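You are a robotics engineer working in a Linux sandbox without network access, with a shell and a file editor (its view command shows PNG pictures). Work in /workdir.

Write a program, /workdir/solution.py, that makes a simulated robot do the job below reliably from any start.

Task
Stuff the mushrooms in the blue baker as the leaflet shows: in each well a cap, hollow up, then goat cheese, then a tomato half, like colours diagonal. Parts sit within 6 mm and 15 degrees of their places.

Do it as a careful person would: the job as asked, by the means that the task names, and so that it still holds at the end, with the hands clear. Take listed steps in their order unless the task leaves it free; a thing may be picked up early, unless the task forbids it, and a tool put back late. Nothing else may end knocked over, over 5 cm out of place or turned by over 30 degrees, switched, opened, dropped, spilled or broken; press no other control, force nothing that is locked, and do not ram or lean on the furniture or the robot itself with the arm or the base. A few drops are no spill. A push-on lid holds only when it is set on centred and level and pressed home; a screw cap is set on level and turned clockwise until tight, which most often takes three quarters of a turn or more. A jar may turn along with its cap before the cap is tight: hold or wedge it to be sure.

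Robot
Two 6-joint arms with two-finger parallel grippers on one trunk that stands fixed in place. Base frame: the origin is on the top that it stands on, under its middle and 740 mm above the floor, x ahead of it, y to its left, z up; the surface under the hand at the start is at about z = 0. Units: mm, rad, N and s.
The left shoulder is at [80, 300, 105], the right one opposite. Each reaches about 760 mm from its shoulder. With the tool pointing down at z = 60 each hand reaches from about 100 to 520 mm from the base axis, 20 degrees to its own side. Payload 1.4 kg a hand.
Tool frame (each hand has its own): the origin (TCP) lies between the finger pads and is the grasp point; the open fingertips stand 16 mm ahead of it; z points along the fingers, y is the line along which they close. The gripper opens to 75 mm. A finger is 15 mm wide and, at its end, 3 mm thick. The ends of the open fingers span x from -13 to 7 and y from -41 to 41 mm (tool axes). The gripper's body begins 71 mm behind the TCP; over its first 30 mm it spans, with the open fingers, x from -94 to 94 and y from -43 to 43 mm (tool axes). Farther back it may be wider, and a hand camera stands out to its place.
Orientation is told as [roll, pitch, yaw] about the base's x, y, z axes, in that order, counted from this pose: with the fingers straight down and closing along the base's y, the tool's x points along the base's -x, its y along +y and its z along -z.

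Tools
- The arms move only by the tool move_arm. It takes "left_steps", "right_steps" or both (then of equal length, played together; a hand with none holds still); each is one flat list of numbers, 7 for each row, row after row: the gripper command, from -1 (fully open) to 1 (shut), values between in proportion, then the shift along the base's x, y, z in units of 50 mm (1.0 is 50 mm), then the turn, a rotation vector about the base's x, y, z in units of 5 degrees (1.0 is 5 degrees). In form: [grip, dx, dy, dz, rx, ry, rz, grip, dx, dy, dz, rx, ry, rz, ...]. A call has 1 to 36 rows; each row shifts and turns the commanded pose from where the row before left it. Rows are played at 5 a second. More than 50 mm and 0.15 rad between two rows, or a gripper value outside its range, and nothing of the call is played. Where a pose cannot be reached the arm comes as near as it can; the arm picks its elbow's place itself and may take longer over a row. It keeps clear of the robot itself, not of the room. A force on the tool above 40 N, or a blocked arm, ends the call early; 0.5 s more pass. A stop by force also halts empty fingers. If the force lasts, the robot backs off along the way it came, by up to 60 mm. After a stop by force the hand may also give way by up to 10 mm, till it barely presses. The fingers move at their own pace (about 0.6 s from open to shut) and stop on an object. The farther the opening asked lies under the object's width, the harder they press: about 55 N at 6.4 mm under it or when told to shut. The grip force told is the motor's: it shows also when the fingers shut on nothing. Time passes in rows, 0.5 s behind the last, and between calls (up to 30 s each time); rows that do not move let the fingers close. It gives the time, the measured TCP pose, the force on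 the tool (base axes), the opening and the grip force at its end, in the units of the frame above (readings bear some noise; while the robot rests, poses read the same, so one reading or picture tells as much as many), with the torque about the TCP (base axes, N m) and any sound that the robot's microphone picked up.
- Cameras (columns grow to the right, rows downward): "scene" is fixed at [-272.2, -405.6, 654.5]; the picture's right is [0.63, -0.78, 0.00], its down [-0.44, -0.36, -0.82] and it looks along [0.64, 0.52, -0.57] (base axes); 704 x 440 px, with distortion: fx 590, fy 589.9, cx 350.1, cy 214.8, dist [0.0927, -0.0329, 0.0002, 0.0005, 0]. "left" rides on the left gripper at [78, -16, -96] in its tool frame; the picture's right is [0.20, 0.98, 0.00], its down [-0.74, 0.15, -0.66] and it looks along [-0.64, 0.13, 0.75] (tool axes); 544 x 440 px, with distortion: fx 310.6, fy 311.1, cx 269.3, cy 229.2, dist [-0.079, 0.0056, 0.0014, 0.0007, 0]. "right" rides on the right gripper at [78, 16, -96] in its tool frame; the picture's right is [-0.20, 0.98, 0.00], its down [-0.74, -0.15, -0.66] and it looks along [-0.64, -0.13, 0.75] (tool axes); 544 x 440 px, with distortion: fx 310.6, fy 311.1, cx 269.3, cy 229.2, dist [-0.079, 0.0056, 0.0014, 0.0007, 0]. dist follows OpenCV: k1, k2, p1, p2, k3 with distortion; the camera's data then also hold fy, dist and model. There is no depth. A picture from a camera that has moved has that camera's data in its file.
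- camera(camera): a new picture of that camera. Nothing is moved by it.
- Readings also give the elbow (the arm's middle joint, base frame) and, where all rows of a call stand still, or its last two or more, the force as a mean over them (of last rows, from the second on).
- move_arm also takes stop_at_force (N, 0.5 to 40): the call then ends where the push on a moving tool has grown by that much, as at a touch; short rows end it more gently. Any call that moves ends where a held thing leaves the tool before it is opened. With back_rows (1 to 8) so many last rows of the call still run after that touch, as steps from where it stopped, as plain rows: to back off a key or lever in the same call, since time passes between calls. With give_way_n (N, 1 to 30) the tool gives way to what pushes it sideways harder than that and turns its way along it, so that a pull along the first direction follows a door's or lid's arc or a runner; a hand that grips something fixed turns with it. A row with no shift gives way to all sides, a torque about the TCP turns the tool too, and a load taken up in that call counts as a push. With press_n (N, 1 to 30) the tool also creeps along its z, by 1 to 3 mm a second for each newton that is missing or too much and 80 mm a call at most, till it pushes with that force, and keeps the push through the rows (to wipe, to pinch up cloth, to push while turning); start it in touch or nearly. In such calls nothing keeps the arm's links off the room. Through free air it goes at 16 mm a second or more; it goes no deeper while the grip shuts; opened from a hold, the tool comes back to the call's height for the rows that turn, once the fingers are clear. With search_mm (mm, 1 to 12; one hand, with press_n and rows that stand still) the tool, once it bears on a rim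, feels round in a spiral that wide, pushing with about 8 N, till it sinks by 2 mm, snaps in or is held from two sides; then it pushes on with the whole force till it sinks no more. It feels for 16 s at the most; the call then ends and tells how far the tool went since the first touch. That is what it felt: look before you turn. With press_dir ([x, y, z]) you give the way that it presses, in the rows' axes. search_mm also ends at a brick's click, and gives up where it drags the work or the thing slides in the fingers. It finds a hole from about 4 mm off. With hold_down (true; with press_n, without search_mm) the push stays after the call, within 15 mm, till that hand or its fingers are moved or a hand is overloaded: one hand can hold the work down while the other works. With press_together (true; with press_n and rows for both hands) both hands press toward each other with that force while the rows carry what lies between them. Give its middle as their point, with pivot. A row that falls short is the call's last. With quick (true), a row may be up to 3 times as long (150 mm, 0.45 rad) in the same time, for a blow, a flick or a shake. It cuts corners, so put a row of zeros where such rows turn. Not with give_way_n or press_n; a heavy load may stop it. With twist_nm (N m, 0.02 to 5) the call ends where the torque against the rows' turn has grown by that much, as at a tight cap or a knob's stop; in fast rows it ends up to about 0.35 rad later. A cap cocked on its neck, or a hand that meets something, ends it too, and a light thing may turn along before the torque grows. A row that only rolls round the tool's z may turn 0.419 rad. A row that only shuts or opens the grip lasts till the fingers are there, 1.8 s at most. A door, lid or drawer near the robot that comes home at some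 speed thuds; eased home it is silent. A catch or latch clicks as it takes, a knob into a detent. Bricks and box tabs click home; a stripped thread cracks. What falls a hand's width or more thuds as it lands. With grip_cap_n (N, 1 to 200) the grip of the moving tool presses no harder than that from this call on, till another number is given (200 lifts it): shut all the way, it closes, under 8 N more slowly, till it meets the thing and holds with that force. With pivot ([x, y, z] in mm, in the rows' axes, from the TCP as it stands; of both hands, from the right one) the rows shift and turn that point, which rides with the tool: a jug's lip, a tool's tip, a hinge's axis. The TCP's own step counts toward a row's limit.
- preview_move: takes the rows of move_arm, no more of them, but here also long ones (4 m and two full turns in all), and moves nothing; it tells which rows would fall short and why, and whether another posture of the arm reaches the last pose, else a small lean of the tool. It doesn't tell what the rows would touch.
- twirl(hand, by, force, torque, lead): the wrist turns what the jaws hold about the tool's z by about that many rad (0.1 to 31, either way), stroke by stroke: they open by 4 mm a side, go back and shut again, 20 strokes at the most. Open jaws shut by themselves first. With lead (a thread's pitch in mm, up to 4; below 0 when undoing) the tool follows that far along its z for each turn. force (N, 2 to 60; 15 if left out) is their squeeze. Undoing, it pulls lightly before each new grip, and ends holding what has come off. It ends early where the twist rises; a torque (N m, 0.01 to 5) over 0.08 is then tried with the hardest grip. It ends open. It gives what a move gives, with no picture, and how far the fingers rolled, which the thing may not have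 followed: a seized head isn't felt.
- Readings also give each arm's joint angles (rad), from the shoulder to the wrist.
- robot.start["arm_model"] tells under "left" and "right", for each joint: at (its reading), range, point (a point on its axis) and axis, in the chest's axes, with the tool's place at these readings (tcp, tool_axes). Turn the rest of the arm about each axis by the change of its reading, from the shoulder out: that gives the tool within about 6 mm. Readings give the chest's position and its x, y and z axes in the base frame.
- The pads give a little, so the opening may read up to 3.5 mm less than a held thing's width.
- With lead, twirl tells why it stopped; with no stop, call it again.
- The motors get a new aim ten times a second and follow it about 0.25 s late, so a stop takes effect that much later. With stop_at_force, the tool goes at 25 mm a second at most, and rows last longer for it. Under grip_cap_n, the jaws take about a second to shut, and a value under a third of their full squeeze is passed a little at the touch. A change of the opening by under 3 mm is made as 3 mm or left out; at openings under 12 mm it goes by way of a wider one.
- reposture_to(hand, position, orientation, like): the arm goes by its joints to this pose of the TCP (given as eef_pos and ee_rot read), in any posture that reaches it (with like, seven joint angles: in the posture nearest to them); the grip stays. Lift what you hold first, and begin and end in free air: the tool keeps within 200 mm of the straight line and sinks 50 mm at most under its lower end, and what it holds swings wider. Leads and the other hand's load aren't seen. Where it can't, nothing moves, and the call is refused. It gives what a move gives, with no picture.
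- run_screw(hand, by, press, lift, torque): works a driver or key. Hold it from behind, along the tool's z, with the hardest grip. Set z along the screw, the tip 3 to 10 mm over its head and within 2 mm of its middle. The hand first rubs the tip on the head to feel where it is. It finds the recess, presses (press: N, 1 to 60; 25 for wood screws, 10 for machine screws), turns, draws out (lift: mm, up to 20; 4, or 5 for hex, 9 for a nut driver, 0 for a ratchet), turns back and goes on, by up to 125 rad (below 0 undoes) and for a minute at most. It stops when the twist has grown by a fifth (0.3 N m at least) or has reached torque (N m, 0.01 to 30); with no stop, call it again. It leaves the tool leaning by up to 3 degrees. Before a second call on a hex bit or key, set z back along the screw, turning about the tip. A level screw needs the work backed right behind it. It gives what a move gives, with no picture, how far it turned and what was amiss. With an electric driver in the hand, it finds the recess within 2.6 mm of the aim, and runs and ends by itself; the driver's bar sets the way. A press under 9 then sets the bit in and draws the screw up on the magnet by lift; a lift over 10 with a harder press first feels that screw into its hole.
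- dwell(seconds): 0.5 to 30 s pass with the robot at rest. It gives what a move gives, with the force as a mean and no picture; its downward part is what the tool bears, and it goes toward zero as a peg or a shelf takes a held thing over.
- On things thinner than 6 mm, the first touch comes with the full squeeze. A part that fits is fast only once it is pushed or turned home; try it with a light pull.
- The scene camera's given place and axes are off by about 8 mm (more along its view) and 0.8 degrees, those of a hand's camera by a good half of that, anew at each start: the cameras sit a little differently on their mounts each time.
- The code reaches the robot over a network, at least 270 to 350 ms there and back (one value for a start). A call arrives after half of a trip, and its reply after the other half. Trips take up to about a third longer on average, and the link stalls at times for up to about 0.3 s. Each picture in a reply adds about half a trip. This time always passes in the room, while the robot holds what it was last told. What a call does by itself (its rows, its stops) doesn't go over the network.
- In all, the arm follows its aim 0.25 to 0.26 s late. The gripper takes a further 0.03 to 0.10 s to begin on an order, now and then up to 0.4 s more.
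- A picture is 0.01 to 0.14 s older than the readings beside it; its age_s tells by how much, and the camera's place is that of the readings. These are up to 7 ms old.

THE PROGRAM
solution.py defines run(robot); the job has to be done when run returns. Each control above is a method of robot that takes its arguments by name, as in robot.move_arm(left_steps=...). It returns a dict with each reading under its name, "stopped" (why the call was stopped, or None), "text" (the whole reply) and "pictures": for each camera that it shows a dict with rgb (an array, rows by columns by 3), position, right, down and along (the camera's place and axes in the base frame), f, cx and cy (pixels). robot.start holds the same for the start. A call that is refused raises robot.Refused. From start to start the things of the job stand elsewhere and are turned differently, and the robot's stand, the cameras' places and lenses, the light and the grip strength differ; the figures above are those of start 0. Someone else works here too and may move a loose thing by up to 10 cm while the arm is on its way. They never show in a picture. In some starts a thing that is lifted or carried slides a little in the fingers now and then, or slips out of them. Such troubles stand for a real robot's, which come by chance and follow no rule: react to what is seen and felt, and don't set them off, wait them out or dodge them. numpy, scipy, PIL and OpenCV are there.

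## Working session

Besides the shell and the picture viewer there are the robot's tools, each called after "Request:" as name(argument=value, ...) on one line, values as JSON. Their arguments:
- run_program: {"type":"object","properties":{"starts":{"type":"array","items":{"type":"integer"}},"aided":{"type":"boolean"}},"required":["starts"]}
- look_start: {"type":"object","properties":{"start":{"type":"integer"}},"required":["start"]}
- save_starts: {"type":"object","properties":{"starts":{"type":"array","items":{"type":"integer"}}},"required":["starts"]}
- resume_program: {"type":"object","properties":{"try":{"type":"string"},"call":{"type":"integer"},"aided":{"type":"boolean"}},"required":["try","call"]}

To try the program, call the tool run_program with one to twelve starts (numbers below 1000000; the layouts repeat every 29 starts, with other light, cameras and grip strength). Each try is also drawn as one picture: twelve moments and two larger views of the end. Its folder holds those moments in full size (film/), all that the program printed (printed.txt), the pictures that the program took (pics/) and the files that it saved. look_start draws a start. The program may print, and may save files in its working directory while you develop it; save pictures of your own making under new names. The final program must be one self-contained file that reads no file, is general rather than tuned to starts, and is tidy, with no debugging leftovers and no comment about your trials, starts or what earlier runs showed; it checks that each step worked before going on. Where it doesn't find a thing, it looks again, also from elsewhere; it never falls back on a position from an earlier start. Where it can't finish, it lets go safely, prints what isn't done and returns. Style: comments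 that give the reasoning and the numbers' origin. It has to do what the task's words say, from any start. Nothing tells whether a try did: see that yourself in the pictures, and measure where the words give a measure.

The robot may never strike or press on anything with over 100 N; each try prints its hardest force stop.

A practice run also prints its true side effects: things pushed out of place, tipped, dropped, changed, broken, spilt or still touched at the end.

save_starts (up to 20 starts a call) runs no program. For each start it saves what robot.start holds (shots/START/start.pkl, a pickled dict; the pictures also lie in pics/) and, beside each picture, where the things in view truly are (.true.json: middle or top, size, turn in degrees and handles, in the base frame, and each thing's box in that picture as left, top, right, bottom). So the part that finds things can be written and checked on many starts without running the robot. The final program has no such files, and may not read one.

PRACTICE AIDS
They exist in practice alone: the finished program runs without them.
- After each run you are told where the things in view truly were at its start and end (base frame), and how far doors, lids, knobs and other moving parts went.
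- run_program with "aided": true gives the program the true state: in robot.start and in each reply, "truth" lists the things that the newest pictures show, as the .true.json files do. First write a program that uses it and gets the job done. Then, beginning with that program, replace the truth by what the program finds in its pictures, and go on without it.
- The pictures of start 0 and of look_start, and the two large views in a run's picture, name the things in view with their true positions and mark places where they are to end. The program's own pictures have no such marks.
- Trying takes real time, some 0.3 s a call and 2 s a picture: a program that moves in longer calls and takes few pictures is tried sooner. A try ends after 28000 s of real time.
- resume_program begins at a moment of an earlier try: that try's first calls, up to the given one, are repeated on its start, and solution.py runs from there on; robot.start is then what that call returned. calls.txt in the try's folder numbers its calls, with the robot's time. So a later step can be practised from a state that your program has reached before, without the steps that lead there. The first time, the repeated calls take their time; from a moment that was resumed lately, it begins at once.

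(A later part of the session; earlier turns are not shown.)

```bash
cd /workdir; cat src/40_baker.py src/50_parts.py
```

```text
# ---------------------------------------------------------------- the baker as a ruler

# The baker's measures, from edges fitted in close pictures. Its origin is under its
# middle, with x along the handles. Its outline is |x|^4.8 + |y|^4.8 = 88^4.8.
BAKER_HALF, BAKER_POWER, BAKER_TOP = 88.0, 4.8, 15.0
HANDLE_END, HANDLE_HALF, HANDLE_TOP = 106.0, 30.0, 12.0
WELLS = 42.0 * np.array([[1, 1, 0], [-1, -1, 0], [1, -1, 0], [-1, 1, 0]])
WELL_RIM, WELL_FLOOR = (31.3, 13.6), (29.0, 7.3)      # radius and height of these edges
WELL_BOTTOM = 6.0
RIM, FLOOR, TOP, FOOT = range(4)


def on_baker(x, y, grown=0.0):
    """Which points, in the baker's axes, lie over its body or handles."""
    body = abs(x) ** BAKER_POWER + abs(y) ** BAKER_POWER < (BAKER_HALF + grown) ** BAKER_POWER
    return body | (abs(x) < HANDLE_END + grown) & (abs(y) < HANDLE_HALF + grown)


def baker_edge_points():
    """Points on the baker's edges, their outward directions and which edge each is on."""
    edges = [(well + circle(48) * radius + [0, 0, z], circle(48), kind) for well in WELLS
             for kind, (radius, z) in ((RIM, WELL_RIM), (FLOOR, WELL_FLOOR))]
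    side = circle(160)
    side = side / (abs(side) ** BAKER_POWER).sum(1, keepdims=True) ** (1 / BAKER_POWER)
    side = side[abs(side[:, 1]) * BAKER_HALF > HANDLE_HALF + 4]
    outward = unit(np.sign(side) * abs(side) ** (BAKER_POWER - 1))
    edges += [(side * BAKER_HALF + [0, 0, z], outward, kind)
              for kind, z in ((TOP, BAKER_TOP), (FOOT, -1.4))]
    end = np.linspace([HANDLE_END, 3, HANDLE_TOP], [HANDLE_END, HANDLE_HALF - 3, HANDLE_TOP], 7)
    flank = np.linspace([92, HANDLE_HALF, HANDLE_TOP], [HANDLE_END - 3, HANDLE_HALF, HANDLE_TOP], 4)
    for mirror in np.sign(WELLS) + [0, 0, 1]:
        edges += [(points * mirror, np.tile(out * mirror, (len(points), 1)), TOP)
                  for points, out in ((end, [1, 0, 0]), (flank, [0, 1, 0]))]
    return (np.vstack([points for points, _, _ in edges]), np.vstack([out for _, out, _ in edges]),
            np.concatenate([np.full(len(points), kind) for points, _, kind in edges]))


BAKER_EDGES = baker_edge_points()


def spot_baker(view):
    """The baker's rough pose: where its shape holds the most blue against the least round it."""
    step = 4.0
    xs, ys = np.arange(0, 720, step), np.arange(-320, 680, step)
    logs, seen = view.from_above(view.logs, xs, ys, BAKER_TOP)
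    # Green over red tells the baker from the slate, which is bluish too. The wood
    # that fills most of the view sets the zero, whatever the light's colour.
    blue = logs[..., 1] - logs[..., 0]
    if not seen.any():
        return None
    blue = (np.clip((blue - np.percentile(blue[seen], 25) - 0.28) / 0.15, -1, 1) * seen)
    x, y = np.meshgrid(*[np.arange(-32, 33) * step] * 2, indexing="ij")
    best = (0.3, None)      # a baker in full sight scores nearly 1
    for yaw in np.radians(np.arange(-90, 90, 7.5)):
        u, v = x * np.cos(yaw) + y * np.sin(yaw), y * np.cos(yaw) - x * np.sin(yaw)
        shape = 2.0 * on_baker(u, v) - on_baker(u, v, 16)
        score = cv2.filter2D(blue, -1, shape / abs(shape).sum(), borderType=cv2.BORDER_CONSTANT)
        i, j = np.unravel_index(score.argmax(), score.shape)
        if score[i, j] > best[0]:
            best = (score[i, j], shift([xs[i], ys[j], 0]) @ turn(2, yaw))
    return best[1]


def fit_baker(view, guess, spread, hiding=(), filling=()):
    """Fit the baker's edges. Gives its pose and the edges, or None where too few agree.

    `hiding` and `filling` are the hulls of things about it, and in it (in its axes).
    """
    points, outward, kind = BAKER_EDGES
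    logs, camera, x = view.logs, view.camera, np.zeros(6)
    bright, blue = logs.mean(2), logs[..., 2] - logs[..., 0]
    for reach in (12, 10, 8, 6, 4, 3, 2):
        pose = guess @ nudge(x)
        placed, out = carry(pose, points), outward @ pose[:3, :3].T
        pixels, normals = view.across(placed, np.cross([0, 0, 1], out), camera)
        lines, steps = scan_lines(pixels, normals, reach)
        clear = sample(view.clear([*hiding, *(carry(pose, hull) for hull in filling)]), lines)
        # A wall shows its foot only from the side that it faces.
        facing = (unit(camera[:3, 3] - placed) * out).sum(1)
        shown = np.choose(kind, [facing < 0.6, facing < -0.15, facing < 0.1, facing > 0.15])
        shown &= clear[:, abs(steps) <= 1].all(1)
        # A well's wall is darker than the top and the floor; outside, the blue ends.
        signal = np.choose(kind[:, None], [sample(bright, lines), -sample(bright, lines),
                                           -sample(blue, lines), -sample(blue, lines)])
        offset, strength = peaks(rise(signal) * clear, steps)
        good = shown & (strength > 0.025)
        if good.sum() < 30:
            return None
        edges = Edges(view, points[good], (pixels + normals * offset[:, None])[good], normals[good])
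        x = refine(lambda x: edges.misfit(guess @ nudge(x), camera), x, spread, max(0.5, reach / 5))
    agree = (abs(edges.misfit(guess @ nudge(x), camera)) < 1).sum()
    return (guess @ nudge(x), edges) if agree > max(30, 0.55 * shown.sum()) else None


def find_baker(view, hiding=(), filling=(), before=np.eye(4)):
    """Find and fit the baker in a view whose camera may be off by some degrees.

    It looks the same turned by half a turn; the pose nearer to the one `before` is given.
    """
    guess = spot_baker(view)
    if guess is None:
        return None
    guess = guess @ turn(2, 0 if guess[:2, 0] @ before[:2, 0] >= 0 else np.pi)
    return fit_baker(view, guess, [15, 15, 15, 0.06, 0.06, 0.06], hiding, filling)


def find_fingers(views):
    """The open fingers' edges, which tell where the camera truly sits on the hand.

    In the mean of several views the room blurs away and the dark fingers stay sharp.
    """
    view, mount = views[0], views[0].arm.told_mount
    mean = np.mean([each.logs.mean(2) for each in views], 0)
    points, tangents = [], []
    for side in (-1, 1):
        corners = finger_outline(view.gap, side)
        for a, b, count in zip(corners, corners[1:], (14, 3, 2, 8, 14)):
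            for t in (np.arange(count) + 0.5) / count:
                points.append(a + t * (b - a))
                tangents.append(unit(a - b) * side)
    points, tangents = np.array(points[3:-3]), np.array(tangents[3:-3])
    # Try every shift of the camera up to three times its usual error, then close in.
    normals = view.across(points, tangents, mount)[1]
    shifts = np.stack(np.meshgrid(*[np.arange(-14.0, 15)] * 3), -1).reshape(-1, 3)
    pixels, soft = view.project(points - shifts[:, None], mount), cv2.GaussianBlur(mean, (0, 0), 1.2)
    contrast = sample(soft, pixels + normals) - sample(soft, pixels - normals)
    x = np.zeros(len(ERROR_SPREAD))
    x[CAMERA_SHIFT] = shifts[np.clip(contrast, -0.04, 0.12).sum(1).argmax()]
    for reach in (5, 3, 2):
        pixels, normals = view.across(points, tangents, view.arm.mount(x))
        lines, steps = scan_lines(pixels, normals, reach)
        offset, strength = peaks(rise(sample(np.exp(mean), lines)), steps)
        good = strength > 2     # grey levels a pixel
        edges = Edges(view, points[good], (pixels + normals * offset[:, None])[good], normals[good])
        x = refine(lambda x: edges.misfit(np.eye(4), view.arm.mount(x)), x, ERROR_SPREAD, 0.4)
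    view.arm.error = x
    return edges


def calibrate(fingers, sightings):
    """Find the arms' errors by making all sightings of the baker agree on one level pose.

    Gives that pose and each sighting's typical misfit in pixels.
    """
    arms, size = [edges.view.arm for edges in fingers], len(ERROR_SPREAD)
    first = sightings[0][0]
    start = shift([*first[:2, 3], 0]) @ turn(2, np.arctan2(first[1, 0], first[0, 0]))
    # The baker looks the same turned by half a turn.
    flips = [turn(2, 0 if pose[:2, 0] @ start[:2, 0] > 0 else np.pi) for pose, _ in sightings]

    def baker(x):
        return start @ nudge([x[0], x[1], 0, 0, 0, x[2]])

    def misfits(x):
        error = dict(zip(arms, x[3:].reshape(-1, size)))
        cameras = [edges.view.arm.true_pose(edges.view.joints, error[edges.view.arm])
                   @ edges.view.arm.mount(error[edges.view.arm]) for _, edges in sightings]
        # A sighting is also off as a whole by the joints' play, so it counts for less.
        return ([edges.misfit(baker(x) @ flip, camera) / 2
                 for (_, edges), flip, camera in zip(sightings, flips, cameras)]
                + [edges.misfit(np.eye(4), arm.mount(error[arm])) for edges, arm in zip(fingers, arms)])

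    x = np.concatenate([np.zeros(3)] + [arm.error for arm in arms])
    spread = np.r_[50, 50, 0.2, np.tile(ERROR_SPREAD, len(arms))]
    for noise in (8, 3, 1, 0.5):
        x = refine(lambda x: np.concatenate(misfits(x)), x, spread, noise, rounds=3)
    for arm, error in zip(arms, x[3:].reshape(-1, size)):
        arm.error = error
    return baker(x), np.array([2 * np.median(abs(each)) for each in misfits(x)[:len(sightings)]])


# ---------------------------------------------------------------- the parts

FINGERTIP = 17.0        # the tool's z of the fingers' ends: 16 mm, and 1 mm for how the camera is placed
LEVEL = 10.0            # degrees; a smaller tilt is within the scatter of the fits
FINGERTIPS = np.array([[x, y, FINGERTIP] for x in (-4, 8) for y in (-1.0, 1.0)])


class Shape:
    """A round part. Heights count from the middle of its underside."""

    def __init__(self, profile, ring, grip, tips, force, surround, seat):
        self.profile = np.array(profile, float)     # radius and height, from the bottom up
        self.radius, self.height = self.profile.max(0)
        self.ring = ring            # radius and height of a sharp edge on its top, if it has one
        self.grip = grip            # the height at which the pads take it
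        self.tips = tips            # how far down the fingertips reach
        self.force = force          # the limit for the grip
        self.surround = surround    # the height of what is under the fingertips in its place
        self.seat = seat            # the height at which the next layer rests on it
        self.hull, self.skin = (np.vstack([circle(count) * r + [0, 0, z] for r, z in self.profile])
                                for count in (12, 90))

    def opening(self, play):
        return min(FULL_OPENING, 2 * (self.radius + play))

    def hold(self, pitch):
        """The tool's pose on the part, leaning by `pitch` about the line between the pads.

        A fingertip spans x from -4 to 8. Its lower corner goes to the height for the tips,
        and the part's axis midway across the pad as that is at the height for the grip.
        """
        way, slope = (1 if pitch >= 0 else -1), abs(np.tan(pitch)) + 1e-9
        behind = (self.grip - self.tips) * slope
        ahead = min(behind / slope ** 2, 12 / np.cos(pitch) - behind)
        corner = shift([way * (ahead - behind) / 2, 0, self.tips])
        return corner @ turn(1, pitch) @ TOOL_DOWN @ shift([6 * way - 2, 0, -FINGERTIP])


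# The profiles come from outlines fitted in close pictures. Soft food dents from 7 N and the
# jaws pass their limit by up to 4 N, so only the springy, heavier cap gets more than the least.
CAP = Shape([(16, 0), (21, 2.2), (24.8, 5.2), (27.8, 9), (29.6, 14), (29.7, 17.5), (28.5, 21),
             (25.7, 24.3)], ring=(22.6, 24), grip=16, tips=9.5, force=3, surround=9, seat=15)
CHEESE = Shape([(15.8, 0), (16.6, 0.8), (16.6, 19.2), (15.8, 20)],
               ring=(16, 19.8), grip=16, tips=10, force=1, surround=9.3, seat=20)
TOMATO = Shape([(12.8, 0), (13.1, 3), (13.1, 6), (12.8, 9), (12.1, 12.1), (11, 15.2), (9.4, 17.3),
                (7.5, 19.2), (5.3, 20.4), (2, 21.1)],
               ring=None, grip=8, tips=2.5, force=1, surround=0, seat=21)
SHAPES = {"cap": CAP, "cheese": CHEESE, "red": TOMATO, "yellow": TOMATO}


class Part:
    def __init__(self, kind, pose):
        self.kind, self.shape, self.pose = kind, SHAPES[kind], pose
        self.doubts = 0     # how often it was looked for here in vain

    @property
    def hull(self):
        return carry(self.pose, self.shape.hull)

    @property
    def middle(self):
        return carry(self.pose, np.array([[0, 0, self.shape.height / 2]]))[0]

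    @property
    def foot(self):
        """The point under its middle that is as low as its lowest point."""
        return np.r_[self.middle[:2], self.hull[:, 2].min()]

    @property
    def lowest(self):
        """Where it bears on its support."""
        return self.foot if lean(self.pose) < LEVEL else self.hull[self.hull[:, 2].argmin()]

    def within(self, frame):
        """The same part in the axes round the frame that its pose is given in."""
        return Part(self.kind, frame @ self.pose)

    def moved(self, x):
        """Shifted, and tilted about its middle; x is along the table's axes."""
        tilt = nudge([*x[:3], *x[3:], 0])
        return Part(self.kind, shift(self.middle) @ tilt @ shift(-self.middle) @ self.pose)

    def level(self):
        """The same part standing level, its middle where it was."""
        return Part(self.kind, shift(self.middle - [0, 0, self.shape.height / 2]))

    def under(self, other):
        """The same part, shifted sideways till its middle is in plumb with another's."""
        return self.within(shift((other.middle - self.middle) * [1, 1, 0]))

    def overlaps(self, other):
        return apart(self.pose, other.pose) < max(self.shape.radius, other.shape.radius) + 3
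```

```bash
cd /workdir; cat src/55_find.py src/60_room.py
```

```text
# ---------------------------------------------------------------- finding the parts

ROUND = circle(48)
# Log colours as purple against green, warm against cool and brightness, each in units of
# what light and shade alone do to it. The first hardly changes, so it has the most say.
TELLING = np.float32([[1, -2, 1], [1, 0, -1], [1, 1, 1]]).T / np.float32([0.05, 0.15, 2.5])
PALE = np.float32([[1, 0, -1], [1, 1, 1]]).T / np.float32([0.2, 1])      # for the cheese
# What a real part reaches and plugs, cables and meat don't: the share of its edge that
# fits within a pixel, and how well its inside stands out. A cap's edge is the faintest.
LEAST_FIT = {"cap": 0.66, "cheese": 0.78, "red": 0.78, "yellow": 0.78}
LEAST_CONTRAST = {"cap": 0.35, "cheese": 0.92, "red": 0.6, "yellow": 0.6}
# How far a part may be from where it is expected: mm sideways and in height, rad of tilt,
# and the share by which the fingers may have squashed it.
UNKNOWN, FROM_AFAR, CLOSE_BY = (12, 4, 0.25, 0), (5, 2, 0.2, 0), (2.5, 2, 0.15, 0)
AT_HAND, HELD, SEATED = (2, 1.5, 0.05, 0), (2, 2, 0.1, 0.05), (4, 1, 0.2, 0)


def band(image, lines):
    """An image's values on scan lines, averaged over five pixels along the edge."""
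    along = unit(lines[:, -1:] - lines[:, :1])[..., ::-1] * [-1, 1]
    return np.mean([sample(image, lines + along * k) for k in (-2, -1, 0, 1, 2)], 0)


def part_edges(view, part, reach, clear, above=0):
    """The edges found near a part's outline and top edge, and for each point if it is in sight.

    Only what is `above` so many mm of the part's height is used.
    """
    shape, camera = part.shape, view.camera
    found, in_sight = [], []

    def scan(points, pixels, normals, slope, least, weight):
        lines, steps = scan_lines(pixels, normals, reach)
        colours = band(view.soft, lines) + 8
        offset, strength = peaks(slope(colours), steps)
        in_sight.append(sample(clear, lines).all(1))
        good = in_sight[-1] & (strength > least)
        found.append((points[good], (pixels + normals * offset[:, None])[good], weight * normals[good]))

    def leaving_own_colour(colours):
        # Logs would shift a blurred edge to its dark side, so only the direction comes from them.
        away = unit(np.log(colours[:, -3:].mean(1)) @ TELLING - own)
        return rise(np.einsum("lsc,lc->ls", colours / colours.mean(1, keepdims=True) @ TELLING, away))

    def any_change(colours):
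        # A cheese is white, grey or brown, as the light falls on it.
        return norm(rise(colours / colours.mean(1, keepdims=True) @ PALE), axis=2)

    def brightening(colours):
        return rise(colours.sum(2) / colours.sum(2).mean(1, keepdims=True))

    # In each direction of the picture, the outline is the point that stands out farthest.
    pixels = view.project(carry(part.pose, shape.skin), camera)
    outmost = (pixels @ ROUND[:, :2].T).argmax(0)
    used = shape.skin[outmost, 2] >= above
    outline = shape.skin[outmost[used]], pixels[outmost[used]], ROUND[used, :2]
    if part.kind == "cheese":
        scan(*outline, any_change, 0.1, 1)
    else:
        inner = (0.88 * pixels[outmost] + 0.12 * pixels[outmost].mean(0))[None]
        shown = sample(clear, inner)[0] > 0
        own = np.median(sample(view.logs, inner)[0, shown | ~shown.any()], 0) @ TELLING
        scan(*outline, leaving_own_colour, 0.3, 1)
    if shape.ring:
        points, outward = ROUND * shape.ring[0] + [0, 0, shape.ring[1]], ROUND @ part.pose[:3, :3].T
        placed, tangents = carry(part.pose, points), np.cross(part.pose[:3, 2], outward)
        # These edges are rounded, so the light shifts them, and they count for less.
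        if part.kind == "cap":      # its dark hollow gives way to its light rim
            scan(points, *view.across(placed, tangents, camera), brightening, 0.025, 0.4)
        else:                       # where the side shows under the top
            near = (unit(camera[:3, 3] - placed) * outward).sum(1) > (0 if above else 0.1)
            if near.any():
                scan(points[near], *view.across(placed[near], tangents[near], camera), any_change, 0.1, 0.5)
    return Edges(view, *map(np.concatenate, zip(*found))), np.concatenate(in_sight)


def fit_part(view, guess, spread, reaches, clear, above=0):
    """Fit a part's edges. Gives the part, the share of them in sight and the share of those that agree."""
    sideways, height, tilt, squash = spread
    tilt *= 1 if guess.shape.ring else 0.5      # a dome's outline tells little of its tilt
    # Light and blur make a part look larger or smaller by about 0.2 mm all round.
    spread = [sideways, sideways, height, tilt, tilt, 0.2 / guess.shape.radius, squash + 1e-4]
    camera, axes, x = view.camera, view.tool[:3, :3], np.zeros(7)

    def as_seen(x):
        part, stretch = guess.moved(x[:5]), np.eye(4)
        stretch[:3, :3] = axes * (1 + x[5] - np.array([0, x[6], 0])) @ axes.T
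        return part.within(shift(part.middle) @ stretch @ shift(-part.middle))

    for reach in reaches:
        edges, in_sight = part_edges(view, as_seen(x), reach, clear, above)
        x = refine(lambda x: edges.misfit(as_seen(x).pose, camera), x, spread, max(0.5, reach / 5), 3)
    # Close by, a part's own unevenness shows: 0.6 mm are allowed for it.
    part = guess.moved(x[:5])
    allowed = max(1, 0.6 * view.focal[0] / norm(part.middle - camera[:3, 3]))
    agree = (abs(edges.misfit(as_seen(x).pose, camera)) < allowed).sum()
    return part, in_sight.mean(), agree / max(in_sight.sum(), 1)


def refit_part(view, guess, spread, above=0, hiding=()):
    """A part that is expected within some millimetres of a guess, or None."""
    clear, best = view.clear(hiding), (LEAST_FIT[guess.kind] - 0.15, None)
    # From straight above, a tilt is hard to tell, so a level part is tried as well.
    rounds = [[guess.level(), guess] if lean(guess.pose) > 10 else [guess]]
    rounds += [[guess.moved([*offset, 0, 0])] for offset in circle(6) * 5]
    for starts in rounds:
        for start in starts:
            part, shown, agree = fit_part(view, start, spread, (10, 7, 5, 3, 2), clear, above)
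            if shown > 0.4 and agree > best[0] + 0.03 and norm(part.middle - guess.middle) < 15:
                best = (agree, part)
        if best[0] > LEAST_FIT[guess.kind]:
            break
    return best[1]


def tints(view, kind):
    """Pictures in one of which a kind of part stands out from its ground by about 1 or more."""
    r, g, b = np.moveaxis(view.logs, -1, 0)
    purple = r - 2 * g + b
    if kind == "cap":
        # It is more purple than the wood by 0.13 and warmer than the slate by 0.35; meat is redder.
        return np.dstack([purple / 0.07, (r - b) / 0.3]) - np.float32(10) * (purple > 0.45)[..., None]
    return np.dstack([{"cheese": np.minimum(r, b) / 0.25, "red": purple / 0.4, "yellow": -purple / 0.4}[kind]])


def spot_parts(view, kind, tint):
    """Rough places of such parts: where the tint drops off all round a circle of their size."""
    step, shape, camera = 2.0, SHAPES[kind], view.camera[:3, 3]
    level = 4 + (shape.height if kind == "cheese" else shape.height / 2)
    reach = 1.5 * (camera[2] - level)       # beyond it the view is too flat
    xs, ys = (np.arange(max(low, middle - reach), min(high, middle + reach), step)
              for middle, low, high in zip(camera, (-40, -380), (680, 700)))
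    tint, seen = view.from_above(tint, xs, ys, level)
    tint[~seen] = np.nan
    tint = np.atleast_3d(cv2.GaussianBlur(tint, (3, 3), 0.8))

    def ahead(image, mm):
        return np.roll(image, -(mm / step).round().astype(int), (0, 1))
    score = 0
    for way in circle(16)[:, :2]:
        drop = np.nan_to_num(np.clip(ahead(tint, -3 * way) - ahead(tint, 3 * way), -1, 1)).max(2)
        # A slanting view or a tilt makes an oval of the circle.
        score = score + np.max([ahead(drop, (shape.radius + k) * way) for k in (-4, 0, 4)], 0) / 16
    score = cv2.GaussianBlur(score, (0, 0), 1.5)
    best = (score == cv2.dilate(score, disc(shape.radius / step))) & (score > 0.62)
    return [Part(kind, shift([xs[i], ys[j], 4])) for i, j in np.argwhere(best)]


def stands_out(view, part, tint, clear):
    """From 0 to 1, how far a part's whole inside has more of the tint than what is round it."""
    radius, height = part.shape.ring if part.kind == "cheese" else (part.shape.radius, part.shape.grip)
    rim = view.project(carry(part.pose, ROUND * radius + [0, 0, height]))
    rays = rim.mean(0) + np.array([0.2, 0.4, 0.6, 0.8, 1.35])[:, None, None] * (rim - rim.mean(0))
    values, seen = np.atleast_3d(sample(cv2.blur(tint, (3, 3)), rays)), sample(clear, rays) > 0
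    if not (seen[:-1].any() and seen[-1].any()):
        return 0
    drops = np.percentile(values[:-1][seen[:-1]], 40, axis=0) - values[-1][seen[-1]]
    return np.clip(drops.max(1), 0, 1).mean()


def find_parts(view, locate):
    """The parts in a view, each with a mark for how well it shows.

    `locate` gives a first sighting its distance, or drops it.
    """
    found, clear = [], view.clear()
    for kind in SHAPES:
        tint = tints(view, kind)
        for rough in filter(None, (locate(each, view.eye) for each in spot_parts(view, kind, tint))):
            if stands_out(view, rough, tint, clear) < 0.9 * LEAST_CONTRAST[kind]:
                continue
            part, shown, agree = rough, 0, 0
            # Most parts lie level; one that doesn't fit so may lean on an edge, any way round.
            for tilt in [(0, 0), *(circle(5)[:, :2] * 0.45)]:
                fit = fit_part(view, rough.moved([0, 0, 0, *tilt]), UNKNOWN, (8, 5, 3, 2), clear)
                if fit[2] > agree + 0.05:
                    part, shown, agree = fit
                if not 0.2 < agree < 0.85:
                    break
            if (shown > 0.7 and agree > LEAST_FIT[kind] and lean(part.pose) < 50
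                    and stands_out(view, part, tint, clear) > LEAST_CONTRAST[kind]):
                sight = view.eye - part.middle
                found.append((part, shown * agree * unit(sight)[2] / norm(sight)))
    return found


# ---------------------------------------------------------------- room to move

STEP = 2.5
MAP_X, MAP_Y = np.arange(-200, 800, STEP), np.arange(-650, 750, STEP)
GRID_X, GRID_Y = np.meshgrid(MAP_X, MAP_Y, indexing="ij")
MARGINS = (2.5, 5.0, 10.0, 15.0, 20.0)
MARGIN_COST = np.array([np.inf, 6.0, 2.5, 1.0, 0.4, 0.0])     # by the number of margins kept
CRUISE = 45.0       # over a cap that lies askew on a board, should one be put in the way


def cells(points):
    """The map's cells under points."""
    index = ((points[..., :2] - [MAP_X[0], MAP_Y[0]]) / STEP).round().astype(int)
    return tuple(np.moveaxis(np.clip(index, 0, np.array(GRID_X.shape) - 1), -1, 0))


def hand_points(opening, camera):
    """Points along the edges of the fingers, the gripper's body and the camera, in tool axes."""
    edges = []
    for side in (-1, 1):
        tip_front, tip_back, kink, front, inner, back, outer = (np.array([
            [8, 2.5, 16], [-4, 2.5, 15], [9, 6.5, -14], [10, 28, -82], [10, 0, -75],
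            [-90, 0, -54], [-90, 23, -54]]) + [0, opening / 2, 0]) * [1, side, 1]
        low, high = np.array([[-94, 43 * side, -72], [-94, 43 * side, -101]])
        edges += [(tip_front, tip_back), (tip_front, kink), (kink, front), (kink, inner),
                  (tip_back, back), (tip_back, outer), (front, outer), (outer, outer * [1, 0, 1]),
                  (low, low * [1, 0, 1]), (low, high)]
    points = [np.linspace(a, b, 2 + int(norm(b - a) / 16)) for a, b in edges]
    box = camera + [[x, y, z] for x in (-18, 20) for y in (-20, 0, 20) for z in (-19, 16)]
    return np.vstack(points + [box, circle(8) * 35 + [-44, 0, -130]])


# The housings of the wrist's swing and pitch motors, in the axes of the swing joint.
WRIST_POINTS = np.vstack([circle(6)[:, ::-1] * 35 + [95, 0, 0], circle(8) * 45 + [0, 0, 60]])
# The camera pole as capsules (ends and radius), as preview_move keeps clear of it.
POLE = [([0, 0, 0], [0, 0, 35], 56), ([0, 0, 35], [0, 0, 75], 45), ([0, 0, 100], [-200, 0, 446], 28)]


class Space:
    """What one arm has to keep clear of: a height map, the pole, itself and the other arm."""

    def __init__(self, arm, other, other_joints, heights):
        self.arm = arm
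        self.maps = [cv2.dilate(heights, disc(margin / STEP)) for margin in MARGINS]
        chain = [other.foot] + [link[:3, 3] for link in other.links(other_joints)]
        self.capsules = ([(np.array(a), np.array(b), radius) for a, b, radius in POLE]
                         + list(zip(chain, chain[1:], (55, 50, 50, 50, 100)))
                         + [(arm.foot, arm.foot + [0, 0, 80], 55)])

    def measure(self, poses, opening, floor, load=None):
        """For each tool pose: the margins kept to things, mm to the robot and rad to joint ends."""
        joints = self.arm.joints_for(poses)
        slack = self.arm.joint_room(joints)
        kept, to_robot, ok = np.zeros(len(poses), int), np.zeros(len(poses)), slack > 0
        shoulder, elbow, _, wrist, _ = self.arm.links(joints[ok])
        hand = hand_points(opening, self.arm.told_mount[:3, 3])
        # The fingertips may come close to what is under them; the rest keeps up to 12 mm.
        headroom = np.clip((15 - hand[:, 2]) / 6, 0, 12)
        if load is not None:
            hand, headroom = np.vstack([hand, load.hull]), np.r_[headroom, np.full(len(load.hull), 6)]
        points = np.concatenate([carry(poses[ok], hand), carry(wrist, WRIST_POINTS)], 1)
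        height = points[..., 2] - np.r_[headroom, np.full(len(WRIST_POINTS), 12)]
        under = cells(points)
        kept[ok] = sum((height > level[under]).all(1) for level in self.maps) * (height > floor).all(1)
        upper_arm = (shoulder[:, None, :3, 3], elbow[:, None, :3, 3], 42)
        to_robot[ok] = np.min([to_segment(points, a, b).min(1) - radius
                               for a, b, radius in self.capsules + [upper_arm]], 0)
        return kept, to_robot, slack

    def cost(self, poses, opening, floor, load=None):
        """How awkward each tool pose is: 0 with room all round, infinite where it won't do."""
        kept, to_robot, slack = self.measure(poses, opening, floor, load)
        cost = MARGIN_COST[kept] + 6 * np.exp(-to_robot / 8) + 4 * np.exp(-np.maximum(slack, 0) / 0.08)
        return np.where((slack > 0.03) & (to_robot > 0), cost, np.inf)

    def route(self, goal):
        """Joint angles along the lowest safe way to a pose, or None.

        A low way is preferred, since a part that slips from low down stays upright.
        """
        arm, t = self.arm, np.linspace(0, 1, 30)[:, None]
        start, end = arm.joints, arm.joints_for(goal)
        drawn_in = [np.r_[q[0], 0.1, 1.75, 1.2, 0, q[5]] for q in (start, end)]
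        ways = [([start, end], arch) for arch in (0, 25, 50, 90)]
        ways += [([start, *via, end], 0) for via in (drawn_in[:1], drawn_in[1:], drawn_in)]
        best = (np.inf, None)
        for detour, (stops, arch) in enumerate(ways):
            poses = []
            for a, b in zip(stops, stops[1:]):
                leg = arm.true_pose(a + t * (b - a))
                level = leg[0, 2, 3] + t * (leg[-1, 2, 3] - leg[0, 2, 3])
                leg[:, 2, 3] = np.maximum(leg[:, 2, 3], (level + arch * np.sqrt(4 * t * (1 - t)))[:, 0])
                poses.append(leg)
            poses = np.concatenate(poses)
            kept, to_robot, slack = self.measure(poses, arm.width, -10, arm.load)
            # Where it begins or ends in a tight spot, the way only must not be tighter.
            if (slack.min() < min(0.01, slack[0] - 0.01) or kept[2:].min() < min(1, kept[0])
                    or to_robot.min() < min(0, to_robot[0] - 1)):
                continue
            cost = (0.5 * detour + np.minimum(MARGIN_COST[kept], 20).max()
                    + 6 * np.exp(-to_robot.min() / 8) + np.minimum(MARGIN_COST[kept], 20).mean())
            if cost < best[0]:
                path = arm.joints_for(poses)
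                if to_robot.min() > 25 or arm.is_allowed(path[2::3]):
                    best = (cost, path)
            if best[0] < 0.5 * (detour + 1):
                break
        return best[1]
```

```bash
cd /workdir; cat src/62_table.py
```

```text
# ---------------------------------------------------------------- the table

LEAFLET_WIDTH, LEAFLET_TOP, LEAFLET_SLOPE = 420.0, 265.0, 1.73      # it leans back by 30 degrees
BOARD, SLATE = (220, 175, 12), (280, 145, 7)
LAYERS = 3


def mosaic(views):
    """The table from above, in log colours against the wood's, and where it was seen."""
    total, weights = 0, 0
    for view in views:
        logs, seen = view.from_above(view.logs - view.wood, MAP_X, MAP_Y, 4)
        x, y, z = view.camera[:3, 3]
        # Steep views count most, and each fades out at its borders so that it leaves no seam.
        steep = z ** 2 / ((GRID_X - x) ** 2 + (GRID_Y - y) ** 2 + z ** 2)
        weight = steep ** 6 * np.minimum(cv2.distanceTransform(np.uint8(seen), cv2.DIST_L2, 3), 8)
        total, weights = total + logs * weight[..., None], weights + weight
    return np.float32(total / np.maximum(weights, 1e-9)[..., None]), weights > 0


def find_slab(shade, free, size):
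    """The cells under a slab of this size that has more `shade` than the table; none if there is none."""
    contrast = np.clip((shade - cv2.GaussianBlur(shade, (0, 0), 6 / STEP)) / 0.04, -1, 1) * free

    def inside(x, y, yaw, grown):
        u, v = x * np.cos(yaw) + y * np.sin(yaw), y * np.cos(yaw) - x * np.sin(yaw)
        return (abs(u) < size[0] / 2 + grown) & (abs(v) < size[1] / 2 + grown)
    x, y = np.meshgrid(*[np.arange(-68, 69) * STEP] * 2, indexing="ij")
    best = (0.2, np.zeros(shade.shape, bool))
    for yaw in np.radians(np.arange(0, 180, 2)):
        border = 2.0 * inside(x, y, yaw, 0) - inside(x, y, yaw, -6) - inside(x, y, yaw, 6)
        score = cv2.filter2D(contrast, -1, border / abs(border).sum())
        i, j = np.unravel_index(score.argmax(), score.shape)
        if score[i, j] > best[0]:
            best = (score[i, j], inside(GRID_X - MAP_X[i], GRID_Y - MAP_Y[j], yaw, 0))
    return best[1]


def find_furniture(warmth, seen):
    """The heights of the leaflets ahead and the wall at the left: where the wood ends in a long line."""
    def wood_ends(axis):
        """From -1 where the wood goes on to 1 where it ends; what wasn't seen is in doubt."""
        drop = np.roll(warmth, 2, axis) - np.roll(warmth, -2, axis)
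        return np.where(np.roll(seen, 2, axis) & np.roll(seen, -2, axis),
                        np.clip(drop / 0.12 - 1, -1, 1), 0.2)
    heights = np.where(~seen & (GRID_X > 450), LEAFLET_TOP, 0)
    score = uniform_filter(wood_ends(0), (3, int(LEAFLET_WIDTH / STEP)), mode="constant") + 1
    for side in (abs(GRID_Y - 150) < 250, GRID_Y < -400):       # this job's, and the next job's
        i, j = np.unravel_index((score * side * (abs(GRID_X - 520) < 100)).argmax(), score.shape)
        # 6 mm are added before it and 10 mm at its ends, for what the pictures are off.
        behind = abs(GRID_Y - MAP_Y[j]) < LEAFLET_WIDTH / 2 + 10
        heights = np.maximum(heights, behind * np.clip((GRID_X - MAP_X[i] + 6) * LEAFLET_SLOPE, 0, LEAFLET_TOP))
    along = wood_ends(1)[abs(MAP_X - 380) < 200].mean(0)
    edge = np.append(MAP_Y[(MAP_Y > 460) & (along > 0)], MAP_Y[-1])[0]
    # The wall stands 24 mm off the table's edge, as felt with the hand.
    return np.float32(np.where((GRID_Y > edge + 20) | (GRID_X > 700), 1000, heights))


class Table:
    """What is known of the table: furniture, the baker, what is in its wells and the loose parts."""

    def __init__(self):
        # Until it has been looked at, the hands keep high and go little beyond where they begin.
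        self.furniture = np.float32(np.maximum(np.clip((GRID_X - 440) * LEAFLET_SLOPE, 65, LEAFLET_TOP),
                                               np.where(GRID_Y > 500, 1000, 0)))
        self.ground = np.zeros_like(self.furniture)
        self.bare = np.zeros(GRID_X.shape, bool)
        self.baker = None
        self.stacks = [[] for _ in WELLS]       # the parts in each well, in the baker's axes
        self.loose = []

    def survey(self, views):
        colours, seen = mosaic(views)
        warmth = colours[..., 0] - colours[..., 2]
        self.furniture = find_furniture(warmth, seen)
        # Bare ground is of one hue all over; cables and the like are not.
        hue = cv2.GaussianBlur(colours[..., 0] - 2 * colours[..., 1] + colours[..., 2], (0, 0), 1)
        free = seen & (self.furniture == 0)
        self.bare = free & (cv2.morphologyEx(hue, cv2.MORPH_GRADIENT, disc(2)) < 0.1)
        wood = cv2.erode(np.uint8(self.bare & (warmth > -0.35)), disc(2))
        board, slate = find_slab(colours.mean(2), wood, BOARD), find_slab(-warmth, free, SLATE)
        plates = (abs(GRID_X - 60) < 36) & (abs(abs(GRID_Y) - 300) < 101)       # under the arms
        self.ground = np.float32(np.max([board * BOARD[2], slate * SLATE[2], plates * 10], 0))

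    def place_of(self, well):
        """The part that the leaflet shows next in a well, in the baker's axes."""
        kinds = ["cap", "cheese", "red" if WELLS[well, 0] * WELLS[well, 1] > 0 else "yellow"]
        layer = len(self.stacks[well])
        height = WELL_BOTTOM + sum(SHAPES[kind].seat for kind in kinds[:layer])
        return Part(kinds[layer], shift(WELLS[well] + [0, 0, height]))

    @property
    def layer(self):
        """How many layers are complete. The leaflet has each done in all wells before the next."""
        return min(map(len, self.stacks))

    @property
    def next_wells(self):
        return [well for well, stack in enumerate(self.stacks) if len(stack) == self.layer < LAYERS]

    def is_sound(self, well):
        """False if the cap in a well has been pushed so far that its stack has to come down."""
        return all(norm(cap.foot[:2] - WELLS[well, :2]) < 5.5 for cap in self.stacks[well][:1])

    @property
    def placed(self):
        return [part.within(self.baker) for stack in self.stacks for part in stack]

    @property
    def filling(self):
        return [part.hull for stack in self.stacks for part in stack]

    def move_baker(self, pose):
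        self.baker = shift([*pose[:2, 3], 0]) @ turn(2, np.arctan2(pose[1, 0], pose[0, 0]))

    def support(self, points):
        """The height at which a part would come to rest over each of some points."""
        x, y, _ = np.moveaxis(carry(inv(self.baker), points), -1, 0)
        heights = np.where(on_baker(x, y), BAKER_TOP, self.ground[cells(points)])
        for well, stack in zip(WELLS, self.stacks):
            out = np.hypot(x - well[0], y - well[1])
            heights[out < WELL_FLOOR[0]] = WELL_BOTTOM
            for part in stack:
                heights[out < part.shape.radius] = part.pose[2, 3] + part.shape.seat
        return heights

    def rested(self, part, way=np.array([0, 0, -1.0])):
        """A part moved up or down, along a way that drops by 1, to the nearest place where it rests.

        Its size in a picture tells its distance poorly: on a tomato 200 mm away, a pixel
        makes 10 mm. So the size decides only at a step, where either level may bear it.
        """
        drops = part.lowest[2] - np.arange(0, 63, 0.25)
        lines = part.lowest + drops[:, None] * way + circle(6)[:, None] * part.shape.radius / 3
        landings = drops[(abs(lines[..., 2] - self.support(lines)) + 0.05 * abs(drops)).argmin(1)]
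        return part.within(shift(np.clip(0, landings.min(), landings.max()) * way))

    def as_loose(self, part, eye):
        """Where something newly seen would lie; None for a placed part or a picture on the leaflet."""
        sight = (part.middle - eye) / (eye - part.middle)[2]
        # From above the stacks, the nearest support is the first that the line of sight meets.
        part = self.rested(part.within(shift(-50 * sight)), sight)
        known = any(to_segment(each.middle, eye, 2 * part.middle - eye) < each.shape.radius
                    for each in self.placed if each.kind == part.kind)
        return None if known or self.furniture[cells(part.middle)] > 0 else part

    def note(self, parts):
        """Take in parts as just seen, the best seen first, in place of what was known there."""
        fresh = []
        for part in parts:
            if not any(map(part.overlaps, fresh)):
                fresh.append(part)
        self.loose = fresh + [old for old in self.loose if not any(map(old.overlaps, fresh))]
        return fresh

    def covers(self, part, well):
        """Whether a loose part is in the way of filling a well."""
        return apart(part.pose, self.baker @ shift(WELLS[well])) < part.shape.radius + WELL_RIM[0]

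    def heights(self, without=()):
        """The height of whatever stands on each cell of the map."""
        heights = self.ground.copy()
        if self.baker is not None:
            local = carry(inv(self.baker), np.stack([GRID_X, GRID_Y, 0 * GRID_X], -1))
            heights[on_baker(local[..., 0], local[..., 1])] = BAKER_TOP
        for part in sorted(self.loose + self.placed, key=lambda part: part.hull[:, 2].max()):
            if all(apart(part.pose, pose) > 10 for pose in without):
                outline = cv2.convexHull(np.stack(cells(part.hull)[::-1], -1).astype(np.int32))
                cv2.fillConvexPoly(heights, outline, part.hull[:, 2].max())
        return np.maximum(heights, self.furniture)

    def free_spots(self, kind):
        """Places to put a part down for a while: level, bare and in easy reach of both hands."""
        heights = self.heights()
        free = self.bare & (heights == self.ground) & (heights <= SLATE[2])
        level = cv2.morphologyEx(heights, cv2.MORPH_GRADIENT, disc(1)) == 0
        to_edge, to_thing = (cv2.distanceTransform(np.uint8(each), cv2.DIST_L2, 3) * STEP - SHAPES[kind].radius
                             for each in (free & level, free))
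        score = np.minimum(to_thing, 40) + np.minimum(to_edge, 20) - 0.2 * np.hypot(GRID_X - 260, GRID_Y - 20)
        score[to_edge < 8] = -np.inf
        spots = []
        while len(spots) < 4 and score.max() > -np.inf:
            i, j = np.unravel_index(score.argmax(), score.shape)
            spots.append(Part(kind, shift([MAP_X[i], MAP_Y[j], heights[i, j]])))
            score[np.hypot(GRID_X - MAP_X[i], GRID_Y - MAP_Y[j]) < 70] = -np.inf
        return spots
```

```bash
cd /workdir; sed -n 1,270p src/70_job.py
```

```text
# ---------------------------------------------------------------- the job

def survey_posture(swivel, near, side):
    """A posture with the camera about 380 mm up, looking steeply down to one side of the arm."""
    return np.array([np.radians(swivel), *((-0.3, 2.0, 1.45) if near else (0.2, 1.46, 1.39)),
                     -0.5 * side, 1.15 * side])


# Together these views cover all of the table that the hands reach.
SURVEY = {"left": [survey_posture(*each) for each in (
              (0, False, -1), (5, True, -1), (-10, True, -1), (-35, True, -1),
              (-50, False, 1), (-30, False, 1), (-15, False, 1), (10, True, 1))],
          "right": [survey_posture(*each) for each in (
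              (-5, True, -1), (10, False, -1), (50, False, -1), (40, False, 1), (15, False, 1))]}
# Drawn in and turned outward, an arm is out of the other's way.
PARKED = {"left": np.array([0.3, -0.15, 1.85, 1.35, 0, 0]),
          "right": np.array([-0.3, -0.15, 1.85, 1.35, 0, 0])}
YAWS = turn(2, np.radians(np.arange(0, 360, 15)))
ATTITUDES = np.array([yaw @ turn(1, pitch) @ turn(0, roll) @ TOOL_DOWN for yaw in YAWS
                      for pitch in np.radians([-30, -15, 0, 15, 30]) for roll in np.radians([-25, 0, 25])])
PITCHES = np.radians(np.arange(-60, 61, 7.5))
# A part that is let go leaning by up to 26 degrees drops level; it would tip over at about 55.
TIPPINGS = np.radians([0, -13, 13, -26, 26])
SEARCH_POINTS = np.array([[x, y, 10.0] for x in (110, 280, 450) for y in range(-260, 650, 150)])

HOVER = 50.0            # the hand looks at a part from this far back along its fingers
PICK_PLAY, RELEASE_PLAY = 7.0, 4.0      # mm between each pad and the part
DETOUR = 8.0            # the cost of putting a part down on the way and taking it anew
# The task allows 6 mm and 15 degrees; the rest is left for what the pictures are off.
ALLOWED_MISS, ALLOWED_LEAN = 4.2, 10.0
BAKER_SPREAD = [4, 4, 3, 0.02, 0.02, 0.02]      # how far a view may have it off, in mm and rad
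MOST_SETBACKS, MOST_IN_A_ROW = 60, 14


class Job:
    def __init__(self, robot):
        self.robot, self.arms = robot, [Arm(robot, "left"), Arm(robot, "right")]
        self.table = Table()
        self.setbacks = 0
        self.in_a_row = self.detours = 0        # tries, and stops on the way, since a part was last placed
        self.unchecked = False      # whether the baker is due to be looked over
        self.chance = np.random.default_rng(0)

    # ---- getting about

    def other(self, arm):
        return self.arms[arm is self.arms[0]]

    def space(self, arm):
        other = self.other(arm)
        return Space(arm, other, other.joints, self.table.heights())

    def whim(self, shape):
        """Chance costs that grow with each setback, so that the next try is made another way."""
        return self.chance.random(shape) * min(self.in_a_row, 4)

    def go_to_best(self, arm, poses, cost, next_poses=None):
        """Go to the cheapest of some poses to which there is a free way, and tell which it is.

        Where each has a pose that is to follow, the robot has to allow that one too.
        """
        space = self.space(arm)
        for best in np.argsort(cost)[:min(25, np.isfinite(cost).sum())]:
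            path = space.route(poses[best])
            if path is not None and (next_poses is None
                                     or arm.is_allowed([*path[2::3], arm.joints_for(next_poses[best])])):
                arm.follow(path, 30.0 if arm.load else 45.0)
                return best
        raise Setback("no free way")

    def take_posture(self, arm, joints):
        self.go_to_best(arm, [arm.true_pose(joints)], [0])

    def park(self, arm):
        if abs(arm.joints - PARKED[arm.side]).max() > 0.1:
            self.take_posture(arm, PARKED[arm.side])

    def look_at(self, arm, target, distances, slant=0, penalty=lambda joints: 0):
        """Take the camera to where it has a point in plain sight, some degrees off the plumb line."""
        self.park(self.other(arm))
        if arm.load is None:
            arm.opening = FULL_OPENING
        mount = arm.mount()
        aim = unit(mount[:3, :3] @ [0, -0.33, 1])       # the picture's free part, over the fingertips
        poses = np.concatenate([shift(target) @ ATTITUDES @ shift(-mount[:3, 3] - aim * distance)
                                for distance in distances])
        joints = arm.joints_for(poses)
        off = np.degrees(np.arccos(-(poses[:, :3, :3] @ aim)[:, 2])) - slant
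        cost = (self.space(arm).cost(poses, arm.width, CRUISE + 15, arm.load) + (off / (25 - slant / 2)) ** 2
                + 0.3 * abs(joints - arm.joints).max(1) + penalty(joints) + self.whim(len(poses)))
        if arm.load is not None:
            cost += (lean(poses @ arm.load.pose) / 12) ** 2
        self.go_to_best(arm, poses, cost)
        return arm.look()

    # ---- getting to know the table

    def sweep(self, arm):
        """The survey views of one arm."""
        self.park(self.other(arm))
        views = []
        for joints in SURVEY[arm.side]:
            self.take_posture(arm, joints + [self.whim(1)[0] * -0.05 * arm.sign, 0, 0, 0, 0, 0])
            views.append(arm.look())
        return views

    def sightings(self, arm, views):
        """The baker in these views and in four more, taken with the wrist held otherwise."""
        found = list(filter(None, map(find_baker, views)))
        if found and arm is self.arms[0]:
            self.table.baker = max(found, key=lambda each: len(each[1].points))[0]
        if self.table.baker is None:
            raise Setback("the baker isn't to be seen")
        seen = [edges.view.joints for _, edges in found]

        def sameness(joints):
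            return sum(3 * np.exp(-(((joints - old) / [0.5, 0.5, 0.5, 0.5, 0.5, 1.2]) ** 2).sum(1))
                       for old in seen)

        for _ in range(4):
            view = self.look_at(arm, self.table.baker[:3, 3], (210, 260, 330, 420), penalty=sameness)
            seen.append(view.joints)
            found += filter(None, [find_baker(view)])
        return found

    def get_bearings(self):
        views, fingers, sightings = [], [], []
        for arm in self.arms:
            own = self.sweep(arm)
            fingers.append(find_fingers(own))
            sightings += self.sightings(arm, own)
            views += own
        self.table.baker, misfits = calibrate(fingers, sightings)
        if np.percentile(misfits, 85) > 2.5:
            raise Setback("the views of the baker don't agree")
        self.table.survey(views + [edges.view for _, edges in sightings if edges.view not in views])
        self.take_in(views)
        return True

    def take_in(self, views):
        found = [each for view in views for each in find_parts(view, self.table.as_loose)]
        return self.table.note(part for part, _ in sorted(found, key=lambda each: -each[1]))

    def search(self, kinds):
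        """Look over the whole table for a missing part."""
        start = self.arms[0].pose[:3, 3]
        for point in sorted(SEARCH_POINTS, key=lambda point: norm(point - start)):
            arm = self.arms[int(point[1] < 0)]
            try:
                fresh = self.take_in([self.look_at(arm, point, (300, 360, 430))])
            except Setback:
                continue
            if any(part.kind in kinds for part in fresh):
                return
        raise Setback("no more of " + " or ".join(sorted(kinds)) + " is to be seen")

    def baker_in(self, view):
        """The baker's pose as this view has it, which is what counts for a hand close by."""
        table, load = self.table, view.arm.load
        hiding = [part.hull for part in table.loose] + ([load.within(view.tool).hull] if load else [])
        found = fit_baker(view, table.baker, BAKER_SPREAD, hiding, table.filling)
        if found is None:
            self.find_baker_anew(view.arm)
            raise Setback("the baker wasn't seen where it stood")
        if apart(found[0], table.baker) > 7:        # more than the arms are ever off
            table.move_baker(found[0])
        return found[0]

    def find_baker_anew(self, arm):
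        table = self.table
        self.withdraw(arm)
        view = self.look_at(arm, table.baker[:3, 3], (330, 400))
        hiding = [arm.load.within(view.tool).hull] if arm.load else []
        found = find_baker(view, hiding, table.filling, table.baker)
        if found is not None:
            table.move_baker(found[0])
        self.take_in([view])

    # ---- choosing how to take a part and put it down

    def awkwardness(self, arm, part, tools):
        """The cost of each of some tool poses at a part, the ways there and away included."""
        other, opening = self.other(arm), part.shape.opening(PICK_PLAY)
        space = Space(arm, other, PARKED[other.side], self.table.heights(without=[part.pose]))
        # A part that seems a little under or over its ground shows what the arm is off there.
        sunk = self.table.support(part.lowest[None])[0] - part.lowest[2]
        poses = shift([0, 0, 1.5 + (min(sunk, 5) if sunk > -5.5 else 0)]) @ tools.reshape(-1, 4, 4)
        # What the camera is off in depth matters the less, the more steeply it looks.
        cost = space.cost(poses, opening, -10) + (lean(poses) / 25) ** 2 + (arm.slant(poses, part.middle) / 30) ** 2
        for away in (poses @ shift([0, 0, -HOVER]), shift([0, 0, 25]) @ poses):
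            cost += 0.3 * space.cost(away, opening, -10)
        return cost.reshape(tools.shape[:-2])

    def open_wells(self, part):
        """The wells that can take this part now."""
        table = self.table
        return [well for well in table.next_wells
                if table.place_of(well).kind == part.kind and table.is_sound(well)
                and not any(table.covers(each, well) for each in table.loose if each is not part)]

    def goals(self, part):
        """Where a part can go next, each with its well (None for a stop on the way)."""
        table = self.table
        return ([(table.place_of(well).within(table.baker), well) for well in self.open_wells(part)]
                + [(spot, None) for spot in table.free_spots(part.kind)[:2]])

    def put_downs(self, arm, holds, goal, well, yaws):
        """For each tool pose on a part, the tool poses that put it on a goal, and their costs."""
        tilts = TIPPINGS if well is None else np.zeros(1)
        tipped = turn(1, tilts)
        tipped[:, 2, 3] = -carry(tipped, goal.shape.hull)[..., 2].min(1)
        # The part is round, so the pads may be taken to close along its y.
        holds = turn(2, np.arctan2(holds[:, 0, 1], holds[:, 1, 1])) @ holds
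        tools = goal.pose @ yaws @ (tipped @ holds[:, None])[:, :, None]
        cost = self.awkwardness(arm, goal, tools) + (tilts[:, None] / 0.2) ** 2
        if well is None:
            cost += DETOUR * (1 + self.detours)
        else:       # a flatter view loses sight of the baker behind the stacks
            cost[arm.slant(tools, goal.middle) > 50] = np.inf
        return tools.reshape(len(holds), -1, 4, 4), cost.reshape(len(holds), -1)

    def onward_cost(self, arm, part):
        """For each pitch of the tool on a part, the cost of getting rid of it again."""
        holds = np.array([part.shape.hold(pitch) for pitch in PITCHES])
        costs = [self.put_downs(arm, holds, *goal, YAWS[::2])[1].min(1) for goal in self.goals(part)]
        return np.min(costs + [np.full(len(holds), np.inf)], 0)

    def grasps(self, arm, part, onward):
        """Tool poses for taking a part, and their costs."""
        tools = part.pose @ YAWS @ np.array([part.shape.hold(pitch) for pitch in PITCHES])[:, None]
        cost = self.awkwardness(arm, part, tools) + (onward + (PITCHES / 0.5) ** 2)[:, None]
        return tools.reshape(-1, 4, 4), cost.ravel()

    def choose(self):
        """The next part to take, with the arm for it and its onward costs."""
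        table, wells = self.table, self.table.next_wells
        kinds = {table.place_of(well).kind for well in wells}
        if not any(part.kind in kinds for part in table.loose):
            self.search(kinds)
        # What is in the way of a well goes first, which makes room there.
        in_the_way = [part for part in table.loose if any(table.covers(part, well) for well in wells)]
        wanted = sorted({*in_the_way, *(part for part in table.loose if part.kind in kinds)},
                        key=lambda part: (part not in in_the_way, part.doubts, apart(part.pose, table.baker)))
        for part in wanted:
            options = []
            for arm in self.arms:
                if np.isfinite(self.grasps(arm, part, 0)[1].min()):
                    onward = self.onward_cost(arm, part)
                    options.append((self.grasps(arm, part, onward)[1].min() + self.whim(1)[0], arm, onward))
            cost, arm, onward = min(options, key=lambda each: each[0], default=(np.inf, None, None))
            if np.isfinite(cost):
                return arm, part, onward
        # They may not lie quite as it seemed.
        for part in wanted:
            self.examine(self.arms[int(part.middle[1] < 0)], part)
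        raise Setback("no hand can get at the parts")

    # ---- taking a part and putting it down

    def withdraw(self, arm):
        """Lift the fingers out of whatever they are among, then back them away."""
        if arm.pose[2, 3] < 90:
            arm.slide(shift([0, 0, 15]) @ arm.pose, stride=5.0)
            arm.slide(arm.pose @ shift([0, 0, 15 - HOVER]), stride=10.0)

    def see_again(self, view, part, spread):
        """A loose part as this view has it."""
        table = self.table
        seen = refit_part(view, table.rested(part), spread)
        if seen is None:
```

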